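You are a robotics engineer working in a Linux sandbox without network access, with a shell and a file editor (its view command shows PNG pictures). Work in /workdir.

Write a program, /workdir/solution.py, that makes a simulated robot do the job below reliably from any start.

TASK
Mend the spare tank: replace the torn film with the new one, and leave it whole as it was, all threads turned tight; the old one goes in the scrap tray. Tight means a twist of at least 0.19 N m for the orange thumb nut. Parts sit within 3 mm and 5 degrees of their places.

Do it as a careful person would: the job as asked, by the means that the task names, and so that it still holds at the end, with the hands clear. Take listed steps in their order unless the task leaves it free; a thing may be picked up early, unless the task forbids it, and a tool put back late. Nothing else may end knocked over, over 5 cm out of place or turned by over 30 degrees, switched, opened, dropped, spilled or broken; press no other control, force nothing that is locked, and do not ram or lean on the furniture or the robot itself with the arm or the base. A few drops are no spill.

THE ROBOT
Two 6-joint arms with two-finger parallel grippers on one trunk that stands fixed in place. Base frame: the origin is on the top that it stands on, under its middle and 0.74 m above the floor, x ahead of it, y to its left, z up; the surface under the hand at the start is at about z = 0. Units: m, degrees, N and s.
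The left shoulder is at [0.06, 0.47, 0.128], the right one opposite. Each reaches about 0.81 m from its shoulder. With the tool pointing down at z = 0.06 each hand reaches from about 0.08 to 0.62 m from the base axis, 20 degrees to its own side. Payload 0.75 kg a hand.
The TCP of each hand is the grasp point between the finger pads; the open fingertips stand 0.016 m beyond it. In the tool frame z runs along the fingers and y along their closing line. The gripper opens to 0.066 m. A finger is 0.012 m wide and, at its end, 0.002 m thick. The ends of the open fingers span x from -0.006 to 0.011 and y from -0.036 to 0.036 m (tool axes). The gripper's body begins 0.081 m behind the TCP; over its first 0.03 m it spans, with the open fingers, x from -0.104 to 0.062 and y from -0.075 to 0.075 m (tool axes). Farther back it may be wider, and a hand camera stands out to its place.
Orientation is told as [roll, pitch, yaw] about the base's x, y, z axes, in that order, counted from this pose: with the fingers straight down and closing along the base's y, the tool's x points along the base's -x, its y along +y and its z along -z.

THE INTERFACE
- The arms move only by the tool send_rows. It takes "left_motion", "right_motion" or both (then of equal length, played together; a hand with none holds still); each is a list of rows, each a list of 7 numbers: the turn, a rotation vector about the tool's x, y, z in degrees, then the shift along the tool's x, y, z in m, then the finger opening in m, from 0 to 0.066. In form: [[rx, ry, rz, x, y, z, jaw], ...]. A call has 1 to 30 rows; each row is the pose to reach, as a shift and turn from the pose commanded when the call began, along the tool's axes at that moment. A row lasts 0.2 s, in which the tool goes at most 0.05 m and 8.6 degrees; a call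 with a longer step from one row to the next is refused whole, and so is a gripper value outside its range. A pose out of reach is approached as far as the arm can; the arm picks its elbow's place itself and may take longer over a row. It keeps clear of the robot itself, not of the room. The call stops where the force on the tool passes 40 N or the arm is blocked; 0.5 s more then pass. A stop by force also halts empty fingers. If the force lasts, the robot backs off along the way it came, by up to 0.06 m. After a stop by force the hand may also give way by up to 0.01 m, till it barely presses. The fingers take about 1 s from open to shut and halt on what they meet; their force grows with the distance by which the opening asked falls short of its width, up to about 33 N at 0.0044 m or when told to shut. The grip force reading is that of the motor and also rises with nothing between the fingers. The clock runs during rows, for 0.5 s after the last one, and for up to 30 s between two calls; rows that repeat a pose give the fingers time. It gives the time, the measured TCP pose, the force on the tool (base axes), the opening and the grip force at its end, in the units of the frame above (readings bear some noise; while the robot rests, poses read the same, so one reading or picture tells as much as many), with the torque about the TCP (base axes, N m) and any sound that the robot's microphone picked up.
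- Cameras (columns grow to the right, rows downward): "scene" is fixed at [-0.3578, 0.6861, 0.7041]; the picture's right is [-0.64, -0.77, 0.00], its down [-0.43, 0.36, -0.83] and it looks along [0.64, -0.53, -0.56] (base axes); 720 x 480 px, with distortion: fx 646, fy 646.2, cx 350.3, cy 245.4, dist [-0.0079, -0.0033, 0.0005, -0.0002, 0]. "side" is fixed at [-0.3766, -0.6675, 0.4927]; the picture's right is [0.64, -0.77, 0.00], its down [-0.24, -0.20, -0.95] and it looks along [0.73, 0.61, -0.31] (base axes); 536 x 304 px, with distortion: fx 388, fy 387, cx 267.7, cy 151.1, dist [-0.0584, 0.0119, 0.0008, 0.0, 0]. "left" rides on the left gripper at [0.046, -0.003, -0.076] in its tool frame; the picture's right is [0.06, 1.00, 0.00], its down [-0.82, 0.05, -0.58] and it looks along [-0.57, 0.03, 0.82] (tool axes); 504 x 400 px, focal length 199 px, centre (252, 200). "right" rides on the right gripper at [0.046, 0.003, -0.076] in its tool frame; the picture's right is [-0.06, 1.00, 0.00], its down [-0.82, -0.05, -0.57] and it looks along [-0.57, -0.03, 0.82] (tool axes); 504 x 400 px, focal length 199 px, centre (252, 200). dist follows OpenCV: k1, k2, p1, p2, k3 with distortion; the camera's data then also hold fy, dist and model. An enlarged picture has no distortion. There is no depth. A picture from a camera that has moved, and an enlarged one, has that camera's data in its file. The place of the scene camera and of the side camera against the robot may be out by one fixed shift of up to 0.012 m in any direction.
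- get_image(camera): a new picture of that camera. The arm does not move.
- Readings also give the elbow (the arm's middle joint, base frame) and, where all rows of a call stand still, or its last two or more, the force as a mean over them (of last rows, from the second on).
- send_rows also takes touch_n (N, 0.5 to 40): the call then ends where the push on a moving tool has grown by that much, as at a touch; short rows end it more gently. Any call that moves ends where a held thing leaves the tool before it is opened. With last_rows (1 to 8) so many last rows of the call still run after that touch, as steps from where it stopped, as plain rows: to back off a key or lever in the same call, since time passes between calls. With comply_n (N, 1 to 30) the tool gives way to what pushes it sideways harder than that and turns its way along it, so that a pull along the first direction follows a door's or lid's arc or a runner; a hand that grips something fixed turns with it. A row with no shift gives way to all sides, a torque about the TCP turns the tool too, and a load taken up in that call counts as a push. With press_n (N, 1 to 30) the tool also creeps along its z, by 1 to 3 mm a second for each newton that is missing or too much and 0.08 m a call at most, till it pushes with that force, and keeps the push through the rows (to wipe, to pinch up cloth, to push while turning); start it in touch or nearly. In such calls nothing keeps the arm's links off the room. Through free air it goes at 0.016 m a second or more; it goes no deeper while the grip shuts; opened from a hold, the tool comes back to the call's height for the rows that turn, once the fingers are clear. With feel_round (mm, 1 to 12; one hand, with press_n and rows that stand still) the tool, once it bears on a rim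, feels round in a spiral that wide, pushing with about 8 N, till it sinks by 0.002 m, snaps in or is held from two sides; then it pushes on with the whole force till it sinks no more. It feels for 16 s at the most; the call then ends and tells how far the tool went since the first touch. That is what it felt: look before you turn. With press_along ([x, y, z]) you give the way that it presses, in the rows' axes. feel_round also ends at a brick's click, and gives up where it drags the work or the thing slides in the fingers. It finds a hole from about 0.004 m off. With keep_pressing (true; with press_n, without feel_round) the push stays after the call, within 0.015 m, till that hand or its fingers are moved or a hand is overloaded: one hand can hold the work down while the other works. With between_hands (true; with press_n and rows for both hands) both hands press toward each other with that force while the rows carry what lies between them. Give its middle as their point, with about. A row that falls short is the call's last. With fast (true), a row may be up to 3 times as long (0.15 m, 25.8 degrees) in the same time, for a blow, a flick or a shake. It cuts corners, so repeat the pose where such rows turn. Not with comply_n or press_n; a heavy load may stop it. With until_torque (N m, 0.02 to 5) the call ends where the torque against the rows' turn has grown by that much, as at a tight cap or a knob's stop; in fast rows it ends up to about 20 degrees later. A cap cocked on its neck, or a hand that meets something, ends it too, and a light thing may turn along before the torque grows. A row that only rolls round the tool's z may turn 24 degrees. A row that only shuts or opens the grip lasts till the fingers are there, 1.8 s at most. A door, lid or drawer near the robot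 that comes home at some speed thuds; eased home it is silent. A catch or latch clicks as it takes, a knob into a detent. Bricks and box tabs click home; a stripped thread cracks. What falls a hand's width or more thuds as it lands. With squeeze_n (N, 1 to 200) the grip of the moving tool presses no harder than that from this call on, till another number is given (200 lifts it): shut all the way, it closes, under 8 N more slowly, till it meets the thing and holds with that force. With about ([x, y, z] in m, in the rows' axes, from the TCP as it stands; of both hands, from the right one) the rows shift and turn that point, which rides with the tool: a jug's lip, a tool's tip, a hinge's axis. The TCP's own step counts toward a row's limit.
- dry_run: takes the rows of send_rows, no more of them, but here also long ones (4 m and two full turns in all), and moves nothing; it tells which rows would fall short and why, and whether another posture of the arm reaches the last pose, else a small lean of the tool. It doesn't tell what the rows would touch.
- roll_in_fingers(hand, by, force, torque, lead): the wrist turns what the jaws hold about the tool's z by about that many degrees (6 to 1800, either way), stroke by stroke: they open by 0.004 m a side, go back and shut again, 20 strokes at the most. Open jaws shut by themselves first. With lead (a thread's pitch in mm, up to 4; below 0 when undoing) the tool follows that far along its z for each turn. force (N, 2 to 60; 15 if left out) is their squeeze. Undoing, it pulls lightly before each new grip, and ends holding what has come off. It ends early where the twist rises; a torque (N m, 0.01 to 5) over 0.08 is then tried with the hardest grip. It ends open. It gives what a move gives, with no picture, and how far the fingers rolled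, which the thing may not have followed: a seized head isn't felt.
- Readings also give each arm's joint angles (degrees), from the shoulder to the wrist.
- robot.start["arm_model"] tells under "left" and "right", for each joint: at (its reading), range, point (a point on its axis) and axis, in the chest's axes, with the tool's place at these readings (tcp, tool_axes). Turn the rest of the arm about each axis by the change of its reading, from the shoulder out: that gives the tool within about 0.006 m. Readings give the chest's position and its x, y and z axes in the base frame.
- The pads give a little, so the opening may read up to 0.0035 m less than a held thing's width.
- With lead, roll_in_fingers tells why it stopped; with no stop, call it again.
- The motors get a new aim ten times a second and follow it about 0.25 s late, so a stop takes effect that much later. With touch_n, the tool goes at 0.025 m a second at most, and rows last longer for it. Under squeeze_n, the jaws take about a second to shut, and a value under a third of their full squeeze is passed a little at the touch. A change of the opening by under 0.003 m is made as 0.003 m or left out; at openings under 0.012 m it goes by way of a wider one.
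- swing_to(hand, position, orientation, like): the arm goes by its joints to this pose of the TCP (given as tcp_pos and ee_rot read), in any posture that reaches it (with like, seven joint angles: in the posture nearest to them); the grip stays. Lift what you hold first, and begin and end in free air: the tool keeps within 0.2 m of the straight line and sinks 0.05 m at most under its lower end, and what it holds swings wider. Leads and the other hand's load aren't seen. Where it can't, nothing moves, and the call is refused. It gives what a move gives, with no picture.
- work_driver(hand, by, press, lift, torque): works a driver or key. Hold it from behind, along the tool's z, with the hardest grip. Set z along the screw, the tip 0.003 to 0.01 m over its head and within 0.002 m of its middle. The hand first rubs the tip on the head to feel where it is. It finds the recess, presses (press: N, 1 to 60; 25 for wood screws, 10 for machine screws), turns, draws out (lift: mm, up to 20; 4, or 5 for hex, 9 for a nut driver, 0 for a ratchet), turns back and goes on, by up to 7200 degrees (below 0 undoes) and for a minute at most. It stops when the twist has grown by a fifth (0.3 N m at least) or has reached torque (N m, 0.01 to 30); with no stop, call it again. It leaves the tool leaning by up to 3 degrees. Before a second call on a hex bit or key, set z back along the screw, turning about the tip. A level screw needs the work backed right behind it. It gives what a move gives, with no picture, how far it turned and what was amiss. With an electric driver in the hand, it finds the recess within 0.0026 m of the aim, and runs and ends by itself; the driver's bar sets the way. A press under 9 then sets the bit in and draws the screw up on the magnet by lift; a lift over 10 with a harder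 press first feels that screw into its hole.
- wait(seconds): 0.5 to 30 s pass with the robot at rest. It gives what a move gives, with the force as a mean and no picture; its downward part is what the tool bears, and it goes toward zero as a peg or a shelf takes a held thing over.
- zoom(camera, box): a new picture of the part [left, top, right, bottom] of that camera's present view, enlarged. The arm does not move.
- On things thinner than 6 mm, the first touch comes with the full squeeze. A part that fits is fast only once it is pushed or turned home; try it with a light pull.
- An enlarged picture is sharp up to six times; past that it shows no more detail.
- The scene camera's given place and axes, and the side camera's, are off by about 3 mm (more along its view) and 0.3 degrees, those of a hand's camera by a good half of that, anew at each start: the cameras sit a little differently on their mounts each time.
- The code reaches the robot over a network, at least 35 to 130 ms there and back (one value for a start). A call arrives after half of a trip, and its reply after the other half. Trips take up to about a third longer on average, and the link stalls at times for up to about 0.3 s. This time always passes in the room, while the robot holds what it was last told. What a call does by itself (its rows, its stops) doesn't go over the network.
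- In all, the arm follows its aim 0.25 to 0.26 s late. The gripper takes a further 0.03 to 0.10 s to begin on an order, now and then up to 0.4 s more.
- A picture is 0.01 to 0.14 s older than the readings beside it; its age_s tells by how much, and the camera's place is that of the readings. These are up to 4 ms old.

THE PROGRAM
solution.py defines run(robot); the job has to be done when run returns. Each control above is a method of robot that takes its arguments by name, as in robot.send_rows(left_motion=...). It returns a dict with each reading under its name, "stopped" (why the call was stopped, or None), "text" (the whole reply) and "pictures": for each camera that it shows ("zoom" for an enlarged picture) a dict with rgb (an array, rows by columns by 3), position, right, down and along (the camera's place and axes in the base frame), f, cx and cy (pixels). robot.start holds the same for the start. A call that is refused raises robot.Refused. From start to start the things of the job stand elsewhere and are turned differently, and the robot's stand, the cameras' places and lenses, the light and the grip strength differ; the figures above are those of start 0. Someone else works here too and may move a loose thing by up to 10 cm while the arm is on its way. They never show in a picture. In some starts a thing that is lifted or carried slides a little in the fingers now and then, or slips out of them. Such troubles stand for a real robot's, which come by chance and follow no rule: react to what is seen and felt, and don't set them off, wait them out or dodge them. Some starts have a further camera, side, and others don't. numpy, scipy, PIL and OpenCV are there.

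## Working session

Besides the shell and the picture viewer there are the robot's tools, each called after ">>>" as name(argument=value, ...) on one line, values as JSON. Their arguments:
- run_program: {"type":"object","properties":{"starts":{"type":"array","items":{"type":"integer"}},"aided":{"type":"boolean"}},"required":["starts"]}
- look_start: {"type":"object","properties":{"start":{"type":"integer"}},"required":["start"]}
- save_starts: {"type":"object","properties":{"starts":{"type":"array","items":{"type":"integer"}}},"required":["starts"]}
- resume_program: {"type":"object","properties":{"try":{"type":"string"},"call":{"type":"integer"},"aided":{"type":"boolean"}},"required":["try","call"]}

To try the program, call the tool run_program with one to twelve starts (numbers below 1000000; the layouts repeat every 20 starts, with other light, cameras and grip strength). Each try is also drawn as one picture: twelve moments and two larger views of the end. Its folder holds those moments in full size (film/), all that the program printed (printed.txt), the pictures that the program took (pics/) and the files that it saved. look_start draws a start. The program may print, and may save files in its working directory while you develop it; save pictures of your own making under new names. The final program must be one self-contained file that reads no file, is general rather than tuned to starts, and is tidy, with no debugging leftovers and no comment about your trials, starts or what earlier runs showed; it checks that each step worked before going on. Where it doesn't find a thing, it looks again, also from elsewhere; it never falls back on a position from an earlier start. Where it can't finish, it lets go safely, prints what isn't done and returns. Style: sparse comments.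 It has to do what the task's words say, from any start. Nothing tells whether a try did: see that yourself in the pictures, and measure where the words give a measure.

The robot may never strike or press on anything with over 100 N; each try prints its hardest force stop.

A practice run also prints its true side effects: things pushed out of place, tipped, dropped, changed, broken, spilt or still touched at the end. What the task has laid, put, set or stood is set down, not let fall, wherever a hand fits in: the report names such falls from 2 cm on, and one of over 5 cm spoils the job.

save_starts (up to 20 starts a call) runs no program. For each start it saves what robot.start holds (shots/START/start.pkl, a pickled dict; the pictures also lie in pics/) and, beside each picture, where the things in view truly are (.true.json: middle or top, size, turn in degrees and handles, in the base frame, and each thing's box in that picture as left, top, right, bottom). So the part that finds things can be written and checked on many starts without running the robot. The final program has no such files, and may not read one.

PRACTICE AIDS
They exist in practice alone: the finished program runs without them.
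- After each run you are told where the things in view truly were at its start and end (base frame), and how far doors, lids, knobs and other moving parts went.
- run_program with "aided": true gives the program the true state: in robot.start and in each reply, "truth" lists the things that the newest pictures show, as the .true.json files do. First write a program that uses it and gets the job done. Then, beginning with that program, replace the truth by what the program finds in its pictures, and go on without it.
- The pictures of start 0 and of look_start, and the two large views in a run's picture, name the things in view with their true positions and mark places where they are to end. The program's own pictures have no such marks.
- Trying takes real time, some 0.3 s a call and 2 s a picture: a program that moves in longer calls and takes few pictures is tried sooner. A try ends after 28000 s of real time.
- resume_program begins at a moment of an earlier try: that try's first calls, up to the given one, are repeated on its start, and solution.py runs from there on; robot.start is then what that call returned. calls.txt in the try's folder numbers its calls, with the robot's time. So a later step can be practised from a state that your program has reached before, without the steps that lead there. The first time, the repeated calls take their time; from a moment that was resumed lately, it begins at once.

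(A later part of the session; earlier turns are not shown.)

>>> run_program(starts=[74,75,76,77,92,106,107,108,109,110,111,104], aided=true)

```text
start 74: the program ran to its end; ended at 690 s after 380 calls; force stops 0; side effects: none; picture: runs/023_start74/film.png
truly, at the start (base frame, m): new film middle [0.152, -0.276, 0.01], turned -38.0 degrees; red gasket middle [0.19, 0.06, 0.021], turned -90.0 degrees; black tank rim middle [0.19, 0.06, 0.025], turned -90.0 degrees; orange thumb nut middle [0.141, 0.136, 0.042], turned -90.0 degrees; orange thumb nut middle [0.142, -0.015, 0.042], turned -90.0 degrees; orange thumb nut middle [0.238, 0.136, 0.042], turned -90.0 degrees; orange thumb nut middle [0.239, -0.015, 0.042], turned -90.0 degrees; torn film middle [0.19, 0.06, 0.018], turned -90.0 degrees; scrap top [0.315, 0.43, 0.004], turned -90.0 degrees; leaflet middle [0.451, 0.064, 0.133], turned -88.0 degrees; wooden rest middle [0.3, -0.28, 0.004], turned -90.0 degrees; steel bottom plate middle [0.19, 0.06, 0.024], turned -90.0 degrees; scrap tray middle [0.315, 0.43, 0.015], turned -90.0 degrees
truly, at the end (base frame, m): new film middle [0.152, -0.276, 0.01], turned -38.0 degrees; red gasket middle [0.189, 0.061, 0.021], turned -90.0 degrees; black tank rim middle [0.189, 0.061, 0.025], turned -90.0 degrees; orange thumb nut middle [0.141, 0.136, 0.042], turned -90.0 degrees; orange thumb nut middle [0.141, -0.015, 0.042], turned -90.0 degrees; orange thumb nut middle [0.238, 0.136, 0.042], turned -90.0 degrees; orange thumb nut middle [0.238, -0.015, 0.042], turned -40.0 degrees; torn film middle [0.189, 0.061, 0.018], turned -90.0 degrees; scrap top [0.315, 0.43, 0.004], turned -90.0 degrees; wooden rest middle [0.3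, -0.28, 0.004], turned -90.0 degrees; scrap tray middle [0.315, 0.43, 0.015], turned -90.0 degrees; steel bottom plate middle [0.189, 0.061, 0.024], turned -90.0 degrees; leaflet middle [0.451, 0.064, 0.133], turned -88.0 degrees
Trying again: the nut slipped out of the fingers.
Trying again: the nut slipped out of the fingers.
Trying again: the nut slipped out of the fingers.
Trying again: the nut slipped out of the fingers.
Trying again: the nut is not where it was.
The tank is mended and the torn film lies in the scrap tray.

start 75: the program ran to its end; ended at 994 s after 574 calls; force stops 0; side effects: none; picture: runs/023_start75/film.png
truly, at the start (base frame, m): new film middle [0.229, -0.33, 0.016], turned -29.0 degrees; red gasket middle [0.19, 0.06, 0.021], turned -90.0 degrees; black tank rim middle [0.19, 0.06, 0.025], turned -90.0 degrees; orange thumb nut middle [0.141, 0.136, 0.042], turned -90.0 degrees; orange thumb nut middle [0.142, -0.015, 0.042], turned -90.0 degrees; orange thumb nut middle [0.238, 0.136, 0.042], turned -90.0 degrees; orange thumb nut middle [0.239, -0.015, 0.042], turned -90.0 degrees; torn film middle [0.19, 0.06, 0.018], turned -90.0 degrees; scrap top [0.315, 0.43, 0.004], turned -90.0 degrees; leaflet middle [0.397, 0.045, 0.133], turned -97.0 degrees; steel bottom plate middle [0.19, 0.06, 0.024], turned -90.0 degrees; wooden rest middle [0.315, -0.286, 0.004], turned -108.0 degrees; scrap tray middle [0.315, 0.43, 0.015], turned -90.0 degrees
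truly, at the end (base frame, m): new film middle [0.229, -0.33, 0.016], turned -29.0 degrees; red gasket middle [0.19, 0.06, 0.021], turned -90.0 degrees; black tank rim middle [0.19, 0.06, 0.025], turned -90.0 degrees; orange thumb nut middle [0.141, 0.136, 0.042], turned -90.0 degrees; orange thumb nut middle [0.141, -0.015, 0.042], turned 93.0 degrees; orange thumb nut middle [0.238, 0.136, 0.042], turned -90.0 degrees; orange thumb nut middle [0.238, -0.015, 0.042], turned -90.0 degrees; torn film middle [0.19, 0.06, 0.018], turned -90.0 degrees; scrap top [0.315, 0.43, 0.004], turned -90.0 degrees; wooden rest middle [0.315, -0.286, 0.004], turned -108.0 degrees; scrap tray middle [0.315, 0.43, 0.015], turned -90.0 degrees; steel bottom plate middle [0.19, 0.06, 0.024], turned -90.0 degrees; leaflet middle [0.397, 0.045, 0.133], turned -97.0 degrees
Trying again: the nut slipped out of the fingers.
Trying again: the nut slipped out of the fingers.
Trying again: the nut slipped out of the fingers.
Trying again: the nut is not where it was.
Trying again: the nut slipped out of the fingers.
Trying again: the nut slipped out of the fingers.
The tank is mended and the torn film lies in the scrap tray.

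start 76: the program ran to its end; ended at 563 s after 288 calls; force stops 0; side effects: vr nut1 on the floor; picture: runs/023_start76/film.png
truly, at the start (base frame, m): new film middle [0.207, -0.18, 0.014], turned -118.0 degrees; red gasket middle [0.19, 0.06, 0.021], turned -90.0 degrees; black tank rim middle [0.19, 0.06, 0.025], turned -90.0 degrees; orange thumb nut middle [0.141, 0.136, 0.042], turned -90.0 degrees; orange thumb nut middle [0.142, -0.015, 0.042], turned -90.0 degrees; orange thumb nut middle [0.238, 0.136, 0.042], turned -90.0 degrees; orange thumb nut middle [0.239, -0.015, 0.042], turned -90.0 degrees; torn film middle [0.19, 0.06, 0.018], turned -90.0 degrees; scrap top [0.315, 0.43, 0.004], turned -90.0 degrees; leaflet middle [0.453, 0.06, 0.133], turned -90.0 degrees; scrap tray middle [0.315, 0.43, 0.015], turned -90.0 degrees; steel bottom plate middle [0.19, 0.06, 0.024], turned -90.0 degrees; wooden rest middle [0.3, -0.28, 0.004], turned -90.0 degrees
truly, at the end (base frame, m): new film middle [0.212, -0.181, 0.015], turned -115.0 degrees; red gasket middle [0.19, 0.06, 0.021], turned -90.0 degrees; black tank rim middle [0.19, 0.06, 0.025], turned -90.0 degrees; orange thumb nut middle [0.141, 0.136, 0.042], turned -90.0 degrees; orange thumb nut middle [0.238, 0.136, 0.042], turned -90.0 degrees; orange thumb nut middle [0.238, -0.015, 0.042], turned -90.0 degrees; torn film middle [0.19, 0.06, 0.018], turned -90.0 degrees; scrap top [0.315, 0.43, 0.004], turned -90.0 degrees; wooden rest middle [0.3, -0.28, 0.004], turned -90.0 degrees; scrap tray middle [0.315, 0.43, 0.015], turned -90.0 degrees; steel bottom plate middle [0.19, 0.06, 0.024], turned -90.0 degrees; leaflet middle [0.453, 0.06, 0.133], turned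 -90.0 degrees
Trying again: the nut slipped out of the fingers.
Trying again: the nut slipped out of the fingers.
Trying again: the nut slipped out of the fingers.
Trying again: the nut slipped out of the fingers.
Stopped: the nut was not found. Not done: off, on, clear.

start 77: the program ran to its end; ended at 522 s after 279 calls; force stops 0; side effects: vr nut3 on the floor; picture: runs/023_start77/film.png
truly, at the start (base frame, m): new film middle [0.187, -0.276, 0.01], turned -42.0 degrees; red gasket middle [0.29, 0.06, 0.021], turned -90.0 degrees; black tank rim middle [0.29, 0.06, 0.025], turned -90.0 degrees; orange thumb nut middle [0.241, 0.136, 0.042], turned -90.0 degrees; orange thumb nut middle [0.241, -0.015, 0.042], turned -90.0 degrees; orange thumb nut middle [0.338, 0.136, 0.042], turned -90.0 degrees; orange thumb nut middle [0.338, -0.015, 0.042], turned -90.0 degrees; torn film middle [0.29, 0.06, 0.018], turned -90.0 degrees; scrap top [0.415, 0.43, 0.004], turned -90.0 degrees; scrap tray middle [0.415, 0.43, 0.015], turned -90.0 degrees; steel bottom plate middle [0.29, 0.06, 0.024], turned -90.0 degrees; wooden rest middle [0.4, -0.28, 0.004], turned -90.0 degrees; leaflet middle [0.529, 0.056, 0.133], turned -86.0 degrees
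truly, at the end (base frame, m): new film middle [0.187, -0.276, 0.01], turned -42.0 degrees; red gasket middle [0.29, 0.06, 0.021], turned -90.0 degrees; black tank rim middle [0.29, 0.06, 0.025], turned -90.0 degrees; orange thumb nut middle [0.242, 0.135, 0.042], turned -90.0 degrees; orange thumb nut middle [0.241, -0.016, 0.042], turned -90.0 degrees; orange thumb nut middle [0.339, 0.135, 0.042], turned -90.0 degrees; torn film middle [0.29, 0.06, 0.018], turned -90.0 degrees; scrap top [0.415, 0.43, 0.004], turned -90.0 degrees; wooden rest middle [0.4, -0.28, 0.004], turned -90.0 degrees; scrap tray middle [0.415, 0.43, 0.015], turned -90.0 degrees; steel bottom plate middle [0.29, 0.06, 0.024], turned -90.0 degrees
Trying again: the nut slipped out of the fingers.
Trying again: the nut slipped out of the fingers.
Trying again: the nut slipped out of the fingers.
Stopped: the nut was not found. Not done: off, on, clear.

start 92: the program ran to its end; ended at 741 s after 393 calls; force stops 0; side effects: none; picture: runs/023_start92/film.png
truly, at the start (base frame, m): new film middle [0.227, -0.219, 0.01], turned 7.0 degrees; red gasket middle [0.29, 0.01, 0.021], turned -90.0 degrees; black tank rim middle [0.29, 0.01, 0.025], turned -90.0 degrees; orange thumb nut middle [0.241, 0.086, 0.042], turned -90.0 degrees; orange thumb nut middle [0.242, -0.065, 0.042], turned -90.0 degrees; orange thumb nut middle [0.338, 0.086, 0.042], turned -90.0 degrees; orange thumb nut middle [0.339, -0.065, 0.042], turned -90.0 degrees; torn film middle [0.29, 0.01, 0.018], turned -90.0 degrees; scrap top [0.415, 0.38, 0.004], turned -90.0 degrees; steel bottom plate middle [0.29, 0.01, 0.024], turned -90.0 degrees; leaflet middle [0.54, -0.019, 0.133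], turned -87.0 degrees; wooden rest middle [0.4, -0.33, 0.004], turned -90.0 degrees; scrap tray middle [0.415, 0.38, 0.015], turned -90.0 degrees
truly, at the end (base frame, m): new film middle [0.227, -0.219, 0.01], turned 7.0 degrees; red gasket middle [0.29, 0.01, 0.021], turned -90.0 degrees; black tank rim middle [0.29, 0.01, 0.025], turned -90.0 degrees; orange thumb nut middle [0.242, 0.085, 0.042], turned -90.0 degrees; orange thumb nut middle [0.241, -0.066, 0.042], turned -90.0 degrees; orange thumb nut middle [0.339, 0.085, 0.042], turned -90.0 degrees; orange thumb nut middle [0.338, -0.066, 0.042], turned -84.0 degrees; torn film middle [0.29, 0.01, 0.018], turned -90.0 degrees; scrap top [0.415, 0.38, 0.004], turned -90.0 degrees; wooden rest middle [0.4, -0.33, 0.004], turned -90.0 degrees; scrap tray middle [0.415, 0.38, 0.015], turned -90.0 degrees; steel bottom plate middle [0.29, 0.01, 0.024], turned -90.0 degrees
Trying again: the nut slipped out of the fingers.
Trying again: the nut slipped out of the fingers.
Trying again: the nut slipped out of the fingers.
Trying again: the nut slipped out of the fingers.
The tank is mended and the torn film lies in the scrap tray.

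start 106: the program ran to its end; ended at 1344 s after 768 calls; force stops 0; side effects: none; picture: runs/023_start106/film.png
truly, at the start (base frame, m): new film middle [0.049, -0.204, 0.01], turned 10.0 degrees; red gasket middle [0.14, 0.06, 0.021], turned -90.0 degrees; black tank rim middle [0.14, 0.06, 0.025], turned -90.0 degrees; orange thumb nut middle [0.091, 0.136, 0.042], turned -90.0 degrees; orange thumb nut middle [0.092, -0.015, 0.042], turned -90.0 degrees; orange thumb nut middle [0.188, 0.136, 0.042], turned -90.0 degrees; orange thumb nut middle [0.189, -0.015, 0.042], turned -90.0 degrees; torn film middle [0.14, 0.06, 0.018], turned -90.0 degrees; scrap top [0.265, 0.43, 0.004], turned -90.0 degrees; leaflet middle [0.393, 0.063, 0.133], turned -93.0 degrees; scrap tray middle [0.265, 0.43, 0.015], turned -90.0 degrees; steel bottom plate middle [0.14, 0.06, 0.024], turned -90.0 degrees; wooden rest middle [0.25, -0.28, 0.004], turned -90.0 degrees
truly, at the end (base frame, m): new film middle [0.071, -0.184, 0.01], turned 10.0 degrees; red gasket middle [0.14, 0.06, 0.021], turned -90.0 degrees; black tank rim middle [0.14, 0.06, 0.025], turned -90.0 degrees; orange thumb nut middle [0.092, 0.136, 0.042], turned -90.0 degrees; orange thumb nut middle [0.091, -0.015, 0.042], turned -175.0 degrees; orange thumb nut middle [0.189, 0.135, 0.042], turned -90.0 degrees; orange thumb nut middle [0.188, -0.016, 0.042], turned -90.0 degrees; torn film middle [0.14, 0.06, 0.018], turned -90.0 degrees; scrap top [0.265, 0.43, 0.004], turned -90.0 degrees; wooden rest middle [0.25, -0.28, 0.004], turned -90.0 degrees; scrap tray middle [0.265, 0.43, 0.015], turned -90.0 degrees; leaflet middle [0.393, 0.063, 0.133], turned -93.0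 degrees; steel bottom plate middle [0.14, 0.06, 0.024], turned -90.0 degrees
Trying again: the nut slipped out of the fingers.
Trying again: the nut is not where it was.
Trying again: the nut slipped out of the fingers.
Trying again: the nut slipped out of the fingers.
Trying again: the nut was not found.
Trying again: the nut slipped out of the fingers.
Trying again: something is in the way of the nut.
The tank is mended and the torn film lies in the scrap tray.

start 107: the program ran to its end; ended at 697 s after 396 calls; force stops 0; side effects: none; picture: runs/023_start107/film.png
truly, at the start (base frame, m): new film middle [0.287, -0.284, 0.018], turned -75.0 degrees; red gasket middle [0.24, 0.11, 0.021], turned -90.0 degrees; black tank rim middle [0.24, 0.11, 0.025], turned -90.0 degrees; orange thumb nut middle [0.191, 0.186, 0.042], turned -90.0 degrees; orange thumb nut middle [0.191, 0.035, 0.042], turned -90.0 degrees; orange thumb nut middle [0.288, 0.186, 0.042], turned -90.0 degrees; orange thumb nut middle [0.288, 0.035, 0.042], turned -90.0 degrees; torn film middle [0.24, 0.11, 0.018], turned -90.0 degrees; scrap top [0.365, 0.48, 0.004], turned -90.0 degrees; leaflet middle [0.463, 0.113, 0.133], turned -91.0 degrees; steel bottom plate middle [0.24, 0.11, 0.024], turned -90.0 degrees; scrap tray middle [0.365, 0.48, 0.015], turned -90.0 degrees; wooden rest middle [0.324, -0.297, 0.004], turned -109.0 degrees
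truly, at the end (base frame, m): new film middle [0.287, -0.284, 0.018], turned -75.0 degrees; red gasket middle [0.24, 0.11, 0.021], turned -90.0 degrees; black tank rim middle [0.24, 0.11, 0.025], turned -90.0 degrees; orange thumb nut middle [0.191, 0.186, 0.042], turned -90.0 degrees; orange thumb nut middle [0.191, 0.035, 0.042], turned 39.0 degrees; orange thumb nut middle [0.288, 0.186, 0.042], turned -90.0 degrees; orange thumb nut middle [0.288, 0.035, 0.042], turned -90.0 degrees; torn film middle [0.24, 0.11, 0.018], turned -90.0 degrees; scrap top [0.365, 0.48, 0.004], turned -90.0 degrees; wooden rest middle [0.324, -0.297, 0.004], turned -109.0 degrees; scrap tray middle [0.365, 0.48, 0.015], turned -90.0 degrees; steel bottom plate middle [0.24, 0.11, 0.024], turned -90.0 degrees; leaflet middle [0.463, 0.113, 0.133], turned -91.0 degrees
Trying again: the nut slipped out of the fingers.
Trying again: the nut slipped out of the fingers.
Trying again: the nut slipped out of the fingers.
Trying again: the nut is not where it was.
Trying again: the nut slipped out of the fingers.
Trying again: the nut slipped out of the fingers.
The tank is mended and the torn film lies in the scrap tray.

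start 108: the program ran to its end; ended at 891 s after 513 calls; force stops 0; side effects: none; picture: runs/023_start108/film.png
truly, at the start (base frame, m): new film middle [0.264, -0.312, 0.015], turned -25.0 degrees; red gasket middle [0.14, 0.11, 0.021], turned -90.0 degrees; black tank rim middle [0.14, 0.11, 0.025], turned -90.0 degrees; orange thumb nut middle [0.091, 0.186, 0.042], turned -90.0 degrees; orange thumb nut middle [0.091, 0.035, 0.042], turned -90.0 degrees; orange thumb nut middle [0.188, 0.186, 0.042], turned -90.0 degrees; orange thumb nut middle [0.188, 0.035, 0.042], turned -90.0 degrees; torn film middle [0.14, 0.11, 0.018], turned -90.0 degrees; scrap top [0.265, 0.48, 0.004], turned -90.0 degrees; leaflet middle [0.383, 0.105, 0.133], turned -90.0 degrees; steel bottom plate middle [0.14, 0.11, 0.024], turned -90.0 degrees; scrap tray middle [0.265, 0.48, 0.015], turned -90.0 degrees; wooden rest middle [0.183, -0.256, 0.004], turned -93.0 degrees
truly, at the end (base frame, m): new film middle [0.264, -0.312, 0.015], turned -25.0 degrees; red gasket middle [0.14, 0.11, 0.021], turned -90.0 degrees; black tank rim middle [0.14, 0.11, 0.025], turned -90.0 degrees; orange thumb nut middle [0.092, 0.186, 0.042], turned -90.0 degrees; orange thumb nut middle [0.092, 0.035, 0.042], turned -90.0 degrees; orange thumb nut middle [0.189, 0.186, 0.042], turned 83.0 degrees; orange thumb nut middle [0.189, 0.035, 0.042], turned -90.0 degrees; torn film middle [0.14, 0.11, 0.018], turned -90.0 degrees; scrap top [0.265, 0.48, 0.004], turned -90.0 degrees; wooden rest middle [0.183, -0.256, 0.004], turned -93.0 degrees; scrap tray middle [0.265, 0.48, 0.015], turned -90.0 degrees; leaflet middle [0.384, 0.105, 0.133], turned -90.0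 degrees; steel bottom plate middle [0.14, 0.11, 0.024], turned -90.0 degrees
Trying again: the nut slipped out of the fingers.
Trying again: the nut slipped out of the fingers.
Trying again: the nut slipped out of the fingers.
Trying again: the nut slipped out of the fingers.
The tank is mended and the torn film lies in the scrap tray.

start 109: the simulator could not run this start; take another

start 110: the program ran to its end; ended at 677 s after 385 calls; force stops 0; side effects: none; picture: runs/023_start110/film.png
truly, at the start (base frame, m): new film middle [0.366, -0.274, 0.018], turned 106.0 degrees; red gasket middle [0.24, 0.06, 0.021], turned -90.0 degrees; black tank rim middle [0.24, 0.06, 0.025], turned -90.0 degrees; orange thumb nut middle [0.191, 0.136, 0.042], turned -90.0 degrees; orange thumb nut middle [0.191, -0.015, 0.042], turned -90.0 degrees; orange thumb nut middle [0.288, 0.136, 0.042], turned -90.0 degrees; orange thumb nut middle [0.288, -0.015, 0.042], turned -90.0 degrees; torn film middle [0.24, 0.06, 0.018], turned -90.0 degrees; scrap top [0.365, 0.43, 0.004], turned -90.0 degrees; leaflet middle [0.444, 0.068, 0.133], turned -91.0 degrees; wooden rest middle [0.322, -0.278, 0.004], turned -83.0 degrees; steel bottom plate middle [0.24, 0.06, 0.024], turned -90.0 degrees; scrap tray middle [0.365, 0.43, 0.015], turned -90.0 degrees
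truly, at the end (base frame, m): new film middle [0.366, -0.274, 0.018], turned 106.0 degrees; red gasket middle [0.24, 0.06, 0.021], turned -90.0 degrees; black tank rim middle [0.24, 0.06, 0.025], turned -90.0 degrees; orange thumb nut middle [0.191, 0.136, 0.042], turned -90.0 degrees; orange thumb nut middle [0.192, -0.015, 0.042], turned -90.0 degrees; orange thumb nut middle [0.288, 0.136, 0.042], turned -32.0 degrees; orange thumb nut middle [0.289, -0.015, 0.042], turned -90.0 degrees; torn film middle [0.24, 0.06, 0.018], turned -90.0 degrees; scrap top [0.365, 0.43, 0.004], turned -90.0 degrees; wooden rest middle [0.322, -0.278, 0.004], turned -83.0 degrees; scrap tray middle [0.365, 0.43, 0.015], turned -90.0 degrees; steel bottom plate middle [0.24, 0.06, 0.024], turned -90.0 degrees; leaflet middle [0.444, 0.068, 0.133], turned -91.0 degrees
Trying again: the nut slipped out of the fingers.
Trying again: the nut slipped out of the fingers.
Trying again: the nut slipped out of the fingers.
Trying again: the nut slipped out of the fingers.
The tank is mended and the torn film lies in the scrap tray.

start 111: the program ran to its end; ended at 450 s after 231 calls; force stops 0; side effects: none; picture: runs/023_start111/film.png
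truly, at the start (base frame, m): new film middle [0.144, -0.212, 0.01], turned 172.0 degrees; red gasket middle [0.24, 0.06, 0.021], turned -90.0 degrees; black tank rim middle [0.24, 0.06, 0.025], turned -90.0 degrees; orange thumb nut middle [0.191, 0.136, 0.042], turned -90.0 degrees; orange thumb nut middle [0.192, -0.015, 0.042], turned -90.0 degrees; orange thumb nut middle [0.288, 0.136, 0.042], turned -90.0 degrees; orange thumb nut middle [0.289, -0.015, 0.042], turned -90.0 degrees; torn film middle [0.24, 0.06, 0.018], turned -90.0 degrees; scrap top [0.365, 0.43, 0.004], turned -90.0 degrees; steel bottom plate middle [0.24, 0.06, 0.024], turned -90.0 degrees; leaflet middle [0.503, 0.06, 0.133], turned -90.0 degrees; wooden rest middle [0.35, -0.28, 0.004], turned -90.0 degrees; scrap tray middle [0.365, 0.43, 0.015], turned -90.0 degrees
truly, at the end (base frame, m): new film middle [0.144, -0.212, 0.01], turned 172.0 degrees; red gasket middle [0.24, 0.06, 0.021], turned -90.0 degrees; black tank rim middle [0.24, 0.06, 0.025], turned -90.0 degrees; orange thumb nut middle [0.192, 0.136, 0.042], turned -125.0 degrees; orange thumb nut middle [0.191, -0.015, 0.042], turned -90.0 degrees; orange thumb nut middle [0.289, 0.136, 0.042], turned -90.0 degrees; orange thumb nut middle [0.288, -0.015, 0.042], turned -90.0 degrees; torn film middle [0.24, 0.06, 0.018], turned -90.0 degrees; scrap top [0.365, 0.43, 0.004], turned -90.0 degrees; wooden rest middle [0.35, -0.28, 0.004], turned -90.0 degrees; scrap tray middle [0.365, 0.43, 0.015], turned -90.0 degrees; steel bottom plate middle [0.24, 0.06, 0.024], turned -90.0 degrees; leaflet middle [0.503, 0.06, 0.133], turned -90.0 degrees
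Trying again: the nut slipped out of the fingers.
Trying again: the nut slipped out of the fingers.
Trying again: the nut slipped out of the fingers.
Trying again: the nut slipped out of the fingers.
The tank is mended and the torn film lies in the scrap tray.

start 104: the program ran to its end; ended at 377 s after 199 calls; force stops 0; side effects: none; picture: runs/023_start104/film.png
truly, at the start (base frame, m): new film middle [0.258, -0.429, 0.017], turned 95.0 degrees; red gasket middle [0.14, 0.01, 0.021], turned -90.0 degrees; black tank rim middle [0.14, 0.01, 0.025], turned -90.0 degrees; orange thumb nut middle [0.091, 0.086, 0.042], turned -90.0 degrees; orange thumb nut middle [0.092, -0.065, 0.042], turned -90.0 degrees; orange thumb nut middle [0.188, 0.086, 0.042], turned -90.0 degrees; orange thumb nut middle [0.189, -0.065, 0.042], turned -90.0 degrees; torn film middle [0.14, 0.01, 0.018], turned -90.0 degrees; scrap top [0.265, 0.38, 0.004], turned -90.0 degrees; leaflet middle [0.379, -0.009, 0.133], turned -94.0 degrees; wooden rest middle [0.25, -0.33, 0.004], turned -90.0 degrees; steel bottom plate middle [0.14, 0.01, 0.024], turned -90.0 degrees; scrap tray middle [0.265, 0.38, 0.015], turned -90.0 degrees
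truly, at the end (base frame, m): new film middle [0.258, -0.429, 0.017], turned 95.0 degrees; red gasket middle [0.14, 0.01, 0.021], turned -90.0 degrees; black tank rim middle [0.14, 0.01, 0.025], turned -90.0 degrees; orange thumb nut middle [0.092, 0.086, 0.042], turned -90.0 degrees; orange thumb nut middle [-0.013, -0.113, 0.008], turned -61.0 degrees; orange thumb nut middle [0.189, 0.086, 0.042], turned -90.0 degrees; orange thumb nut middle [0.188, -0.065, 0.042], turned -90.0 degrees; torn film middle [0.14, 0.01, 0.018], turned -90.0 degrees; scrap top [0.265, 0.38, 0.004], turned -90.0 degrees; wooden rest middle [0.25, -0.33, 0.004], turned -90.0 degrees; scrap tray middle [0.265, 0.38, 0.015], turned -90.0 degrees; leaflet middle [0.379, -0.009, 0.133], turned -94.0 degrees; steel bottom plate middle [0.14, 0.01, 0.024], turned -90.0 degrees
Trying again: the nut slipped out of the fingers.
Trying again: the nut was not found.
Stopped: the nut was not found. Not done: off, on, clear.
```

```bash
cd /workdir; ls; ls dev; wc -l dev/{vision,parts,hand,arm,room,bench,job,debug}.py; cat dev/build.sh
```

```text
__pycache__
dev
old
pics
runs
shots
solution.py
start0
tab.py
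arm.py
bench.py
build.sh
debug.py
ev.py
exp10.py
exp11.py
exp6.py
exp7.py
exp8.py
exp9.py
fm.py
hand.py
job.py
ks.py
lg.sh
mont.py
parts.py
refit.py
replay.py
room.py
sub.py
t1.py
t10.py
t11.py
t12.py
t13.py
t14.py
t15.py
t16.py
t17.py
t18.py
t19.py
t2.py
t20.py
t21.py
t22.py
t23.py
t3.py
t4.py
t5.py
t6.py
t9.py
tools.py
vision.py
  472 dev/vision.py
   55 dev/parts.py
   35 dev/hand.py
  243 dev/arm.py
   98 dev/room.py
  324 dev/bench.py
  493 dev/job.py
  101 dev/debug.py
 1821 total
#!/bin/bash
# [RESUME="'dir',n"] build.sh main.py : dev build with hooks
cd /workdir/dev; cat vision.py parts.py hand.py arm.py room.py bench.py job.py "$@" debug.py > ../solution.py; echo "RESUME = ($RESUME)" >> ../solution.py; python3 -m py_compile ../solution.py
```

```bash
cd /workdir; cat dev/job.py
```

```text
# ---------------------------------------------------------------- handling

STUD_TOP, NUT_FREE, NUT_HOME = 0.048, 0.0407, 0.035
CLOSE_UP = (168, 70, 336, 233)
LEAN, CRAMPED = 37, 3.0


def holes(part):
    return np.zeros((1, 3)) if part.shape is NUT else STUDS


def toppled(part):
    return part.shape is NUT and tilt_of(part.T) > 15


def regrips(part):
    """The holds on a thing, each with the pose to set it down in; leaning the hand turns a toppled nut toward upright."""
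    if not toppled(part):
        return [(hold, np.eye(4)) for hold in GRIPS[part.shape].holds]
    tilt, found = tilt_of(part.T), []
    headings = np.degrees(np.arctan2(part.T[1, 2], part.T[0, 2])) + np.arange(0, 360, 30 if tilt > 165 else 360)
    for heading, lean, yaw in product(headings, (LEAN, LEAN / 2, 0), (0, 180)):
        frame = flat(*apply(part.T, KNOB), heading)
        tool = frame @ pose(rotation=turn(y=lean)) @ down(0, 0, 0.011, yaw)
        tool = raised(tool, max(0.0, part.lowest() + 0.002 - apply(tool, blades(0.04))[:, 2].min()))
        by = min(tilt, lean + LEAN) * (tilt - lean - LEAN < 108)
        rest = Part(part.name, NUT, pose(rotation=turn(y=-by)) @ inv(frame) @ part.T)
        found.append((inv(part.T) @ tool, raised(rest.T, -rest.lowest())))
    return found


class Planner(Bench):
    """Chooses arms, holds and places."""

    def __init__(self, robot):
        super().__init__(robot)
        self.missed, self.blocked, self.reserved = [], [], []

    def on_studs(self, part):
        at = apply(inv(self.plate.T) @ part.T, holes(part))
        apart = np.linalg.norm(at[:, None, :2] - STUDS[:, :2], axis=2).min(1)
        return apart.max() < 0.004 and at[:, 2].min() < STUD_TOP - 0.001

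    def strain(self, arm, part, tool):
        """How awkward a pose of the hand on a thing is: 0 with ample room, infinite where it cannot be."""
        margin = min(0.04, self.room.ease(arm, [tool, hover(tool)]))
        if margin < 0:
            return np.inf
        near = [(p.shape, inv(p.T) @ tool) for p in self.others(part) if norm((p.T - tool)[:3, 3]) < 0.3]
        body = min(shape.gap(apply(T, BODY)) for shape, T in near + [(GROUND, tool)])
        if body < 0.006:
            return np.inf
        fingers = min((shape.gap(apply(T, blades(GRIPS[part.shape].jaw))) for shape, T in near), default=1)
        misses = sum(norm((T - tool)[:3, 3]) < 0.015 and abs(T[:3, 1] @ tool[:3, 1]) > 0.93 for T in self.missed)
        return ((1 - min(margin / 0.04, body / 0.018)) ** 2 + ramp(fingers, 0.004, 0) + 2.5 * abs(tool[2, 1])
                + CRAMPED * (misses + (fingers < 0.0005)))

    def best_goal(self, arm, part, hold, goals):
        def cost(tool):
            return self.strain(arm, part, tool) - 0.5 * arm.spare(tool) + abs(arm.swing(part.T @ hold, tool)) / 4000

        return min(((cost(goal @ hold), goal) for goal in goals), key=SCORE)

    def easiest(self, part, goals, arms):
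        """The easiest way to take a thing to one of the goals: its strain, the arm and the hold."""
        return min(((self.strain(arm, part, part.T @ hold) + self.best_goal(arm, part, hold, goals)[0], arm, hold)
                    for arm, hold in product(arms, GRIPS[part.shape].holds)), key=SCORE)

    def places(self, part):
        """Free places near the tank, the nearest to the thing first; it looks round for more as long as it is asked."""
        taken = [(p.shape, p.T) for p in self.others(part)] + [(KEEP_CLEAR, self.stops.T)] + self.blocked + self.reserved
        for view in chain([None], self.lookouts(part.T)):
            if view:
                self.room.add_table(view)
            for margin in (0.035, 0.022):
                # The gasket, which is wider, is laid on the rim.
                points = self.room.places(GASKET if part.shape is RIM else part.shape, taken, margin)
                points = points[np.linalg.norm(points - self.stops.T[:3, 3], axis=1) < 0.42]
                for point in points[np.argsort(np.linalg.norm(points - part.T[:3, 3], axis=1))][::3]:
                    yield pose(point, self.stops.T[:3, :3])

    def handy(self, part, T, arms):
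        """Whether one of the arms could well fetch the thing from a pose."""
        ways = regrips(Part(part.name, part.shape, T))
        least = min(tilt_of(rest) for _, rest in ways)
        return any(self.strain(arm, part, T @ hold) < (0.2 if least else 0.01)
                   for arm in arms for hold, rest in ways if tilt_of(rest) < least + 5)

    def place_for(self, part, arms):
        for place in self.places(part):
            if self.handy(part, place, arms):
                return place
        raise Failure(f'there is no room for the {part.name}')

    def place_in_hand(self, arm, part, hold, rest, arms):
        """A free place where the arm can set the thing down with this hold, and one of the arms can fetch it."""
        for place in self.places(part):
            goals = [place @ flat(0, 0, 0, yaw) @ rest for yaw in range(0, 360, 45 if part.shape is NUT else 180)]
            goals = [T for T in goals if self.strain(arm, part, T @ hold) < 0.2 and self.handy(part, T, arms)]
            if goals:
                return self.best_goal(arm, part, hold, goals)[1]
        raise Failure(f'there is no room for the {part.name}')


class Hands(Planner):
    """Takes, carries and places things."""

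    def lower(self, arm, goal, slack=0.003):
        """Go down feeling the way; tells whether the tool came within `slack` of the goal's height."""
        touch, left = 5, arm.T[2, 3] - goal[2, 3]
        for _ in range(5):
            stopped = arm.move(goal, step=0.004, touch_n=touch)
            self.check(arm, None)
            before, left = left, arm.T[2, 3] - goal[2, 3]
            stuck = before - left < 0.0007
            if left < (0.003 if stopped else 0.001) or stuck and (left < slack or touch > 5):
                break
            # The joints' friction can feel like a light touch.
            touch = 12 if stuck else touch
        return left < slack

    def close_in(self, arm, part, hold):
        """Bring the open fingers to just above a hold on a thing, looking again on the way."""
        self.use(arm)
        self.travel(arm, hover(part.T @ hold), GRIPS[part.shape].jaw)
        self.disturb()
        for _ in range(4):
            if part in self.loose:
                part.loosen((8, 8, 0, 0, 0, 3))
            if not (self.sight(arm, part, least=0.52) if part in self.loose else self.sight(arm, *self.tank)):
                raise Failure(f'the {part.name} is not where it was')
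            near = part.T @ hold @ pose((0, 0, -0.026))
            if arm.miss(near) < 0.0015:
                break
            self.check(arm, arm.settle(near, 0.001, step=0.015))

    def approach(self, arm, part, hold):
        self.close_in(arm, part, hold)
        if not self.lower(arm, part.T @ hold):
            self.missed.append(part.T @ hold)
            raise Failure(f'the fingers do not get round the {part.name}')
        if arm.miss(part.T @ hold) > 0.0012:
            arm.move(part.T @ hold)

    def slide(self, arm, height):
        """Move the held part along the studs to a height; the thick rim jams unless it is levelled on the way."""
        part = arm.held
        stride, touch = 0.008 if part is self.rim else 0.06, 8
        at = inv(self.plate.T) @ part.T
        line = flat(*at[:2, 3], 0, yaw_of(at)) if part.shape is NUT else flat(0, 0, 0, 180 * round(yaw_of(at) / 180))
        for _ in range(12):
            z = np.clip(height, part.T[2, 3] - stride, part.T[2, 3] + stride)
            if arm.move(self.plate.T @ raised(line, z) @ inv(arm.hold), step=0.003, touch_n=touch):
                stride, touch = min(stride, 0.015), min(touch + 3, 20)
            self.check(arm, None)
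            self.disturb()
            self.sight(arm, part, *self.tank)
            if abs(part.T[2, 3] - height) < 0.003:
                return
        raise Failure(f'the {part.name} sticks on the studs')

    def detach(self, part):
        if part in self.tank:
            self.tank.remove(part)
            self.loose.append(part)

    def take(self, arm, part, hold):
        arm.grip(0.0)
        if abs(arm.opening - GRIPS[part.shape].width) > 0.003:
            self.missed.append(arm.T)
            raise Failure(f'the fingers missed the {part.name}')
        # The shut fingers square and centre what they hold.
        error = inv(arm.T) @ part.T @ hold
        arm.held, arm.hold = part, pose(error[:3, 3] * (1, 0, 1), rotmat(rotvec(error[:3, :3]) * (1, 1, 0))) @ inv(hold)
        self.detach(part)
        if self.on_studs(part):
            self.slide(arm, STUD_TOP + 0.009)
        else:
            self.check(arm, arm.move(raised(arm.T, 0.02), step=0.004))
            self.sight(arm, part)

    def release(self, arm):
        part, arm.held = arm.held, None
        arm.grip(GRIPS[part.shape].jaw)
        self.check(arm, arm.move(raised(arm.T, 0.035), step=0.012))

    def set_down(self, arm, base, goal):
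        part = arm.held
        if base is not self.table:
            self.travel(arm, raised(hover(base.T @ goal @ inv(arm.hold)), 0.02) @ flat(0.05, 0))
            base.loosen((8, 8, 0, 0, 0, 3))
            if not self.sight(arm, base, least=0.42):
                self.find(base)
            goal = flat(*base.T[:2, 3], 0, yaw_of(base.T)) @ goal
        self.travel(arm, hover(goal @ inv(arm.hold)))
        self.sight(arm, part)
        tool = goal @ inv(arm.hold)
        # The readings of a leaning hand are less sure.
        doubt = 0.015 * norm(tool[:2, 2])
        self.check(arm, arm.settle(raised(tool, 0.012 + doubt), 0.002, step=0.015))
        if not self.lower(arm, raised(tool, -0.003 - doubt), 0.008 + 2 * doubt):
            raise Failure(f'something is in the way of the {part.name}')
        self.release(arm)
        part.set(goal, LYING)
        if tilt_of(tool @ pose(rotation=DOWN)) > 15 or toppled(part):
            self.find(part)
        elif not self.sight(arm, part):
            raise Failure(f'the {part.name} is not where it was set down')

    def drag(self, nut):
        """Draw a nut out of a tight spot with the shut fingertips on its top."""
        points = apply(nut.T, NUT.edges[:, :3])
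        upper = points[points[:, 2] > nut.lowest() + 0.003]
        tops = [down(*apply(nut.T, KNOB)[:2], points[:, 2].max(), yaw) @ pose(rotation=turn(y=lean)) @ pose((0, 0, -0.016))
                for lean, yaw in product((0, 25, -25, 45), range(0, 360, 30))]
        strain, arm, top = min(((self.strain(arm, nut, top) + norm(top[:2, 2]), arm, top)
                                for arm, top in product(self.arms, tops)), key=SCORE)
        if np.isinf(strain):
            raise Failure('a nut is out of reach')

        def cost(shift):
            gaps = [min(0.012, *(p.shape.gap(apply(inv(p.T), upper + shift * share)) for p in self.others(nut)))
                    for share in (0.2, 0.5, 1.0)]
            return 0.005 * self.strain(arm, nut, pose(shift) @ top) - sum(gaps)

        shift, hold = pose(min((turn(z=angle) @ (0.035, 0, 0) for angle in range(0, 360, 20)), key=cost)), inv(nut.T) @ top
        L('DRAG', arm.side, strain, P6(top), P6(shift))
        self.close_in(arm, nut, hold)
        arm.grip(0.0)
        arm.move(raised(nut.T @ hold, 0.008))
        self.lower(arm, raised(nut.T @ hold, -0.007))
        pressed = raised(arm.T, -0.005)
        arm.follow([pressed] + arm.between(pressed, shift @ pressed, 0.004), free=False)
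        self.rise(arm)
        self.find(nut)

    def relay(self, part, arms):
        """Move a thing that lies badly to a place from which one of the arms can go on with it."""
        ways = [(self.strain(arm, part, part.T @ hold), arm, hold, rest) for arm in self.arms for hold, rest in regrips(part)]
        strain, arm, hold, rest = min(ways, key=lambda way: way[0] + tilt_of(way[3]) / 75)
        if part.shape is NUT and strain >= CRAMPED:
            return self.drag(part)
        if np.isinf(strain):
            raise Failure(f'the {part.name} is out of reach')
        goal = self.place_in_hand(arm, part, hold, rest, arms)
        L('RELAY', arm.side, strain, P6(part.T), P6(part.T @ hold), 'to', P6(goal), P6(goal @ hold), tilt_of(rest))
        self.approach(arm, part, hold)
        self.take(arm, part, hold)
        self.set_down(arm, self.table, goal)

    def carry(self, part, base, goal, put, arms):
        def goals():
            return [base.T @ goal @ flat(0, 0, 0, yaw) for yaw in SYMMETRY.get(part.shape, [0])]

        for _ in range(6):
            strain, arm, hold = (np.inf, None, None) if toppled(part) else self.easiest(part, goals(), arms)
            if strain < (CRAMPED if part.shape is NUT and not self.on_studs(part) else np.inf):
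                break
            self.relay(part, arms)
        else:
            raise Failure(f'the {part.name} cannot be brought to lie well')
        L('CARRY', part.name, arm.side, strain, P6(part.T @ hold))
        if part.shape is NUT and self.on_studs(part):
            hold = self.unscrew(arm, part)
        else:
            self.approach(arm, part, hold)
        self.take(arm, part, hold)
        put(arm, base, inv(base.T) @ self.best_goal(arm, part, inv(arm.hold), goals())[1])

    def bring(self, part, base, goal, put, arms=None):
        """Take a thing to a pose on a base, or with no pose to a free place, and fetch it again if it gets away."""
        arms = arms or self.arms
        for _ in range(12):
            place = self.place_for(part, arms[:1]) if goal is None else goal
            try:
                return self.carry(part, base, place, put, arms)
            except Failure as trouble:
                print(f'Trying again: {trouble}.')
                L('TROUBLE', trouble)
            if goal is None and any(arm.held and arm.opening > EMPTY for arm in self.arms):
                self.blocked.append((part.shape, place))
            for arm in self.arms:
                self.let_go(arm)
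            self.recover(part)
        raise Failure(f'the {part.name} keeps getting away')

    def let_go(self, arm):
        """Empty the hand: what it still holds goes to a free place, or else straight down until it rests."""
        part = arm.held
        if part and arm.opening > EMPTY and not self.on_studs(part):
            rest = pose(rotation=part.T[:3, :3]) if toppled(part) else np.eye(4)
            rest = raised(rest, -Part(part.name, part.shape, rest).lowest())
            with suppress(Failure):
                self.set_down(arm, self.table, self.place_in_hand(arm, part, inv(arm.hold), rest, [arm]))
        still_held, arm.held = arm.held and arm.opening > EMPTY, None
        if still_held:
            self.lower(arm, raised(arm.T, -part.lowest() - 0.003))
        if arm.jaw < 0.02:
            arm.grip(max(0.028, arm.opening + 0.012))
        self.rise(arm)

    def recover(self, part):
        if part in self.tank:
            arm = self.nearest(part.T)
            self.ready.clear()
            self.use(arm)
            if self.sight(arm, part):
                return
            self.detach(part)
        self.find(part)

    def slip_on(self, arm, plate, goal):
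        """Bring the held part's holes over their studs and let it down to the goal, a pose on the plate."""
        part = arm.held
        within, box = (0.0004, CLOSE_UP) if part.shape is NUT else (0.0007, None)

        def tool(z):
            return self.plate.T @ raised(goal, z - goal[2, 3]) @ inv(arm.hold)

        def offsets():
            self.sight(arm, part, *self.tank, box=box)
            L('OFFSET', (apply(part.T, holes(part)) - apply(self.plate.T @ goal, holes(part))).ravel().round(4) * 1000)
            return apply(part.T, holes(part)) - apply(self.plate.T @ goal, holes(part))

        def is_on():
            self.lower(arm, tool(NUT_FREE - 0.001))
            return offsets()[:, 2].max() + goal[2, 3] < STUD_TOP - 0.004

        for radius in (0.0008, 0.0012, 0.0018, 0.0025):
            self.travel(arm, tool(STUD_TOP + 0.02) @ flat(-0.03, 0))
            self.check(arm, arm.settle(tool(STUD_TOP + 0.012) @ flat(-0.025, 0), 0.002))
            self.disturb()
            if not self.sight(arm, part, *self.tank):
                self.ready.clear()
                raise Failure(f'the {part.name} and the studs are not seen together')
            offsets()
            for _ in range(5):
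                self.check(arm, arm.settle(tool(STUD_TOP + 0.005), 0.0004, step=0.012))
                if np.abs(offsets()[:, :2]).max() < within:
                    break
            if is_on():
                break
            angles = np.linspace(0, 4 * np.pi, 24)
            radii = radius * np.sin(angles / 4) ** 2
            pressed = tool(STUD_TOP - 0.004)
            arm.follow([flat(r * np.cos(a), r * np.sin(a)) @ pressed for r, a in zip(radii, angles)], free=False)
            if is_on():
                break
        else:
            raise Failure(f'the {part.name} does not go over the studs')
        if part.shape is not NUT:
            self.slide(arm, goal[2, 3] + 0.001)
            self.lower(arm, tool(goal[2, 3] - 0.001))
        self.release(arm)
        part.set(self.plate.T @ goal, (0.7, 0.7, 2, 1, 1, 0.4))
        seen = self.sight(arm, part, *self.tank)
        heights = apply(part.T, holes(part))[:, 2] - goal[2, 3]
        L('SEATED', seen, heights * 1000)
        if not seen or np.abs(heights).max() > 0.003:
            raise Failure(f'the {part.name} is not seated')
        self.loose.remove(part)
        self.tank.append(part)
        part.set(flat(*part.T[:2, 3], goal[2, 3], yaw_of(part.T)), SEATED)

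    def strokes(self, arm, nut):
        """The lowest yaw and the width of the widest clear turn of the hand on a nut."""
        yaws = arm.heading(nut.T) + np.arange(-160, 161, 5)
        gaps = self.room.clearance([down(*nut.T[:2, 3], 0.054, yaw) for yaw in yaws])
        for least in (0.012, 0.008, 0.005, 0.002):
            clear = np.flatnonzero(gaps > least)
            run = max(np.split(clear, np.flatnonzero(np.diff(clear) > 1) + 1), key=len)
            width = min(240, 5 * (len(run) - 1))
            if width >= 80:
                return yaws[run].mean() - width / 2, width
        raise Failure('there is no room to turn a nut')

    def gauge(self, arm, nut):
        """The height of a nut on its stud."""
        nut.loosen((0.3, 0.3, 2, 0, 0, 0))
        if not self.sight(arm, nut, box=CLOSE_UP):
            raise Failure('the nut is not on its stud')
        L('NUT height', nut.T[2, 3])
        return nut.T[2, 3]

    def unscrew(self, arm, nut):
        """Turn a nut until its thread is free; gives the hold in which the open fingers then stand round it."""
        low, width = self.strokes(arm, nut)
        nut.T = flat(*nut.T[:3, 3])
        hold = down(0, 0, 0.019, low)
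        self.approach(arm, nut, hold)
        height = 0.0
        for _ in range(5):
            turns = 1000 * (NUT_FREE - nut.T[2, 3]) + 1.0
            for _ in range(int(np.ceil(turns * 360 / (width - 12)))):
                self.check(arm, arm.spin(nut.T @ hold, [(width, 0.0), (-width, 0.034)]))
                nut.T[2, 3] = min(NUT_FREE, nut.T[2, 3] + (width - 12) / 360e3)
            before, height = height, self.gauge(arm, nut)
            if height > NUT_FREE - (0.002 if height - before < 0.0004 else 0.0005):
                return hold
        raise Failure('a nut does not come loose')

    def tighten(self, arm, start):
        """Turn a snug nut on in small steps; tells whether it bore a twist well above what counts as tight."""
        self.check(arm, arm.spin(start, [(-2, 0.0)]))
        twists = []
        for _ in range(17):
            self.check(arm, arm.send([(flat(0, 0, 0, 4), 0.0)] * 2))
            twists.append(arm.torque)
            if len(twists) > 1 and np.mean(twists[-2:]) > 0.34:
                break
        L('TWISTS', twists)
        arm.grip(0.034)
        return np.convolve(twists, (0.5, 0.5)).max() > 0.3

    def screw_on(self, arm, plate, goal):
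        nut = arm.held
        self.slip_on(arm, plate, goal)
        low, width = self.strokes(arm, nut)
        nut.T = flat(*nut.T[:3, 3])
        hold = down(0, 0, 0.019, low + width)

        def go_back():
            by = -arm.swing(nut.T @ hold, arm.T)
            self.check(arm, arm.spin(nut.T @ flat(0, 0, 0, -by) @ hold, [(by, 0.034)]))
            return by

        self.approach(arm, nut, hold)
        for stroke in range(int(14 * 360 / width)):
            pace = 9 if nut.T[2, 3] < NUT_HOME + 0.0004 + width / 360e3 else 23.5
            snug = arm.spin(nut.T @ hold, [(-width, 0.0)], pace, until_torque=0.13)
            nut.T[2, 3] = max(NUT_HOME, nut.T[2, 3] - max(0, go_back() - 12) / 360e3)
            if snug or stroke % 4 == 3:
                self.gauge(arm, nut)
            if snug and nut.T[2, 3] < NUT_HOME + 0.0015:
                if self.tighten(arm, nut.T @ hold):
                    return self.rise(arm)
                go_back()
        raise Failure('a nut does not get tight')


# ---------------------------------------------------------------- the job


class Job(Hands):
    def steps(self):
        return [('finding the parts', self.prepare),
                ('taking the nuts off', self.nuts_off),
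                ('taking the rim off', lambda: self.bring(self.rim, self.table, None, self.set_down)),
                ('taking the gasket off', lambda: self.bring(self.gasket, self.rim, flat(0, 0, 0.02), self.set_down)),
                ('scrapping the torn film', lambda: self.bring(self.old, self.tray, flat(0, 0, 0.004), self.set_down)),
                ('laying the new film', lambda: self.bring(self.new, self.plate, flat(0, 0, 0.008), self.slip_on)),
                ('putting the gasket back', lambda: self.bring(self.gasket, self.plate, flat(0, 0, 0.012), self.slip_on)),
                ('putting the rim back', lambda: self.bring(self.rim, self.plate, flat(0, 0, 0.015), self.slip_on)),
                ('tightening the nuts', self.nuts_on),
                ('clearing the hands', self.clear)]

    def prepare(self):
        self.survey()
        self.find(self.tray)
        self.find(self.new)

    def nuts_off(self):
        self.reserved.append((GASKET, self.place_for(self.rim, self.arms[:1])))
        for nut in sorted(self.nuts, key=lambda nut: self.nearest(nut.T).sign):
            self.bring(nut, self.table, None, self.set_down, [self.nearest(nut.T)])
        self.reserved.clear()

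    def nuts_on(self):
        for nut, (x, y, _) in sorted(zip(self.nuts, STUDS), key=lambda pair: -pair[1][1]):
            self.bring(nut, self.plate, flat(x, y, NUT_FREE), self.screw_on, [self.nearest(self.plate.T @ flat(x, y))])

    def clear(self):
        for arm in self.arms:
            self.park(arm)


def run(robot):
    job = Job(robot)
    steps = job.steps()
    for done, (name, step) in enumerate(steps):
        L('STEP', name)
        try:
            step()
        except (Failure, robot.Refused) as trouble:
            L('GAVE UP', traceback.format_exc())
            for action, arm in product((job.let_go, job.park), job.arms):
                with suppress(Failure, robot.Refused):
                    action(arm)
            print(f'Stopped: {trouble}. Not done: {", ".join(name for name, _ in steps[done:])}.')
            return
    print('The tank is mended and the torn film lies in the scrap tray.')
```

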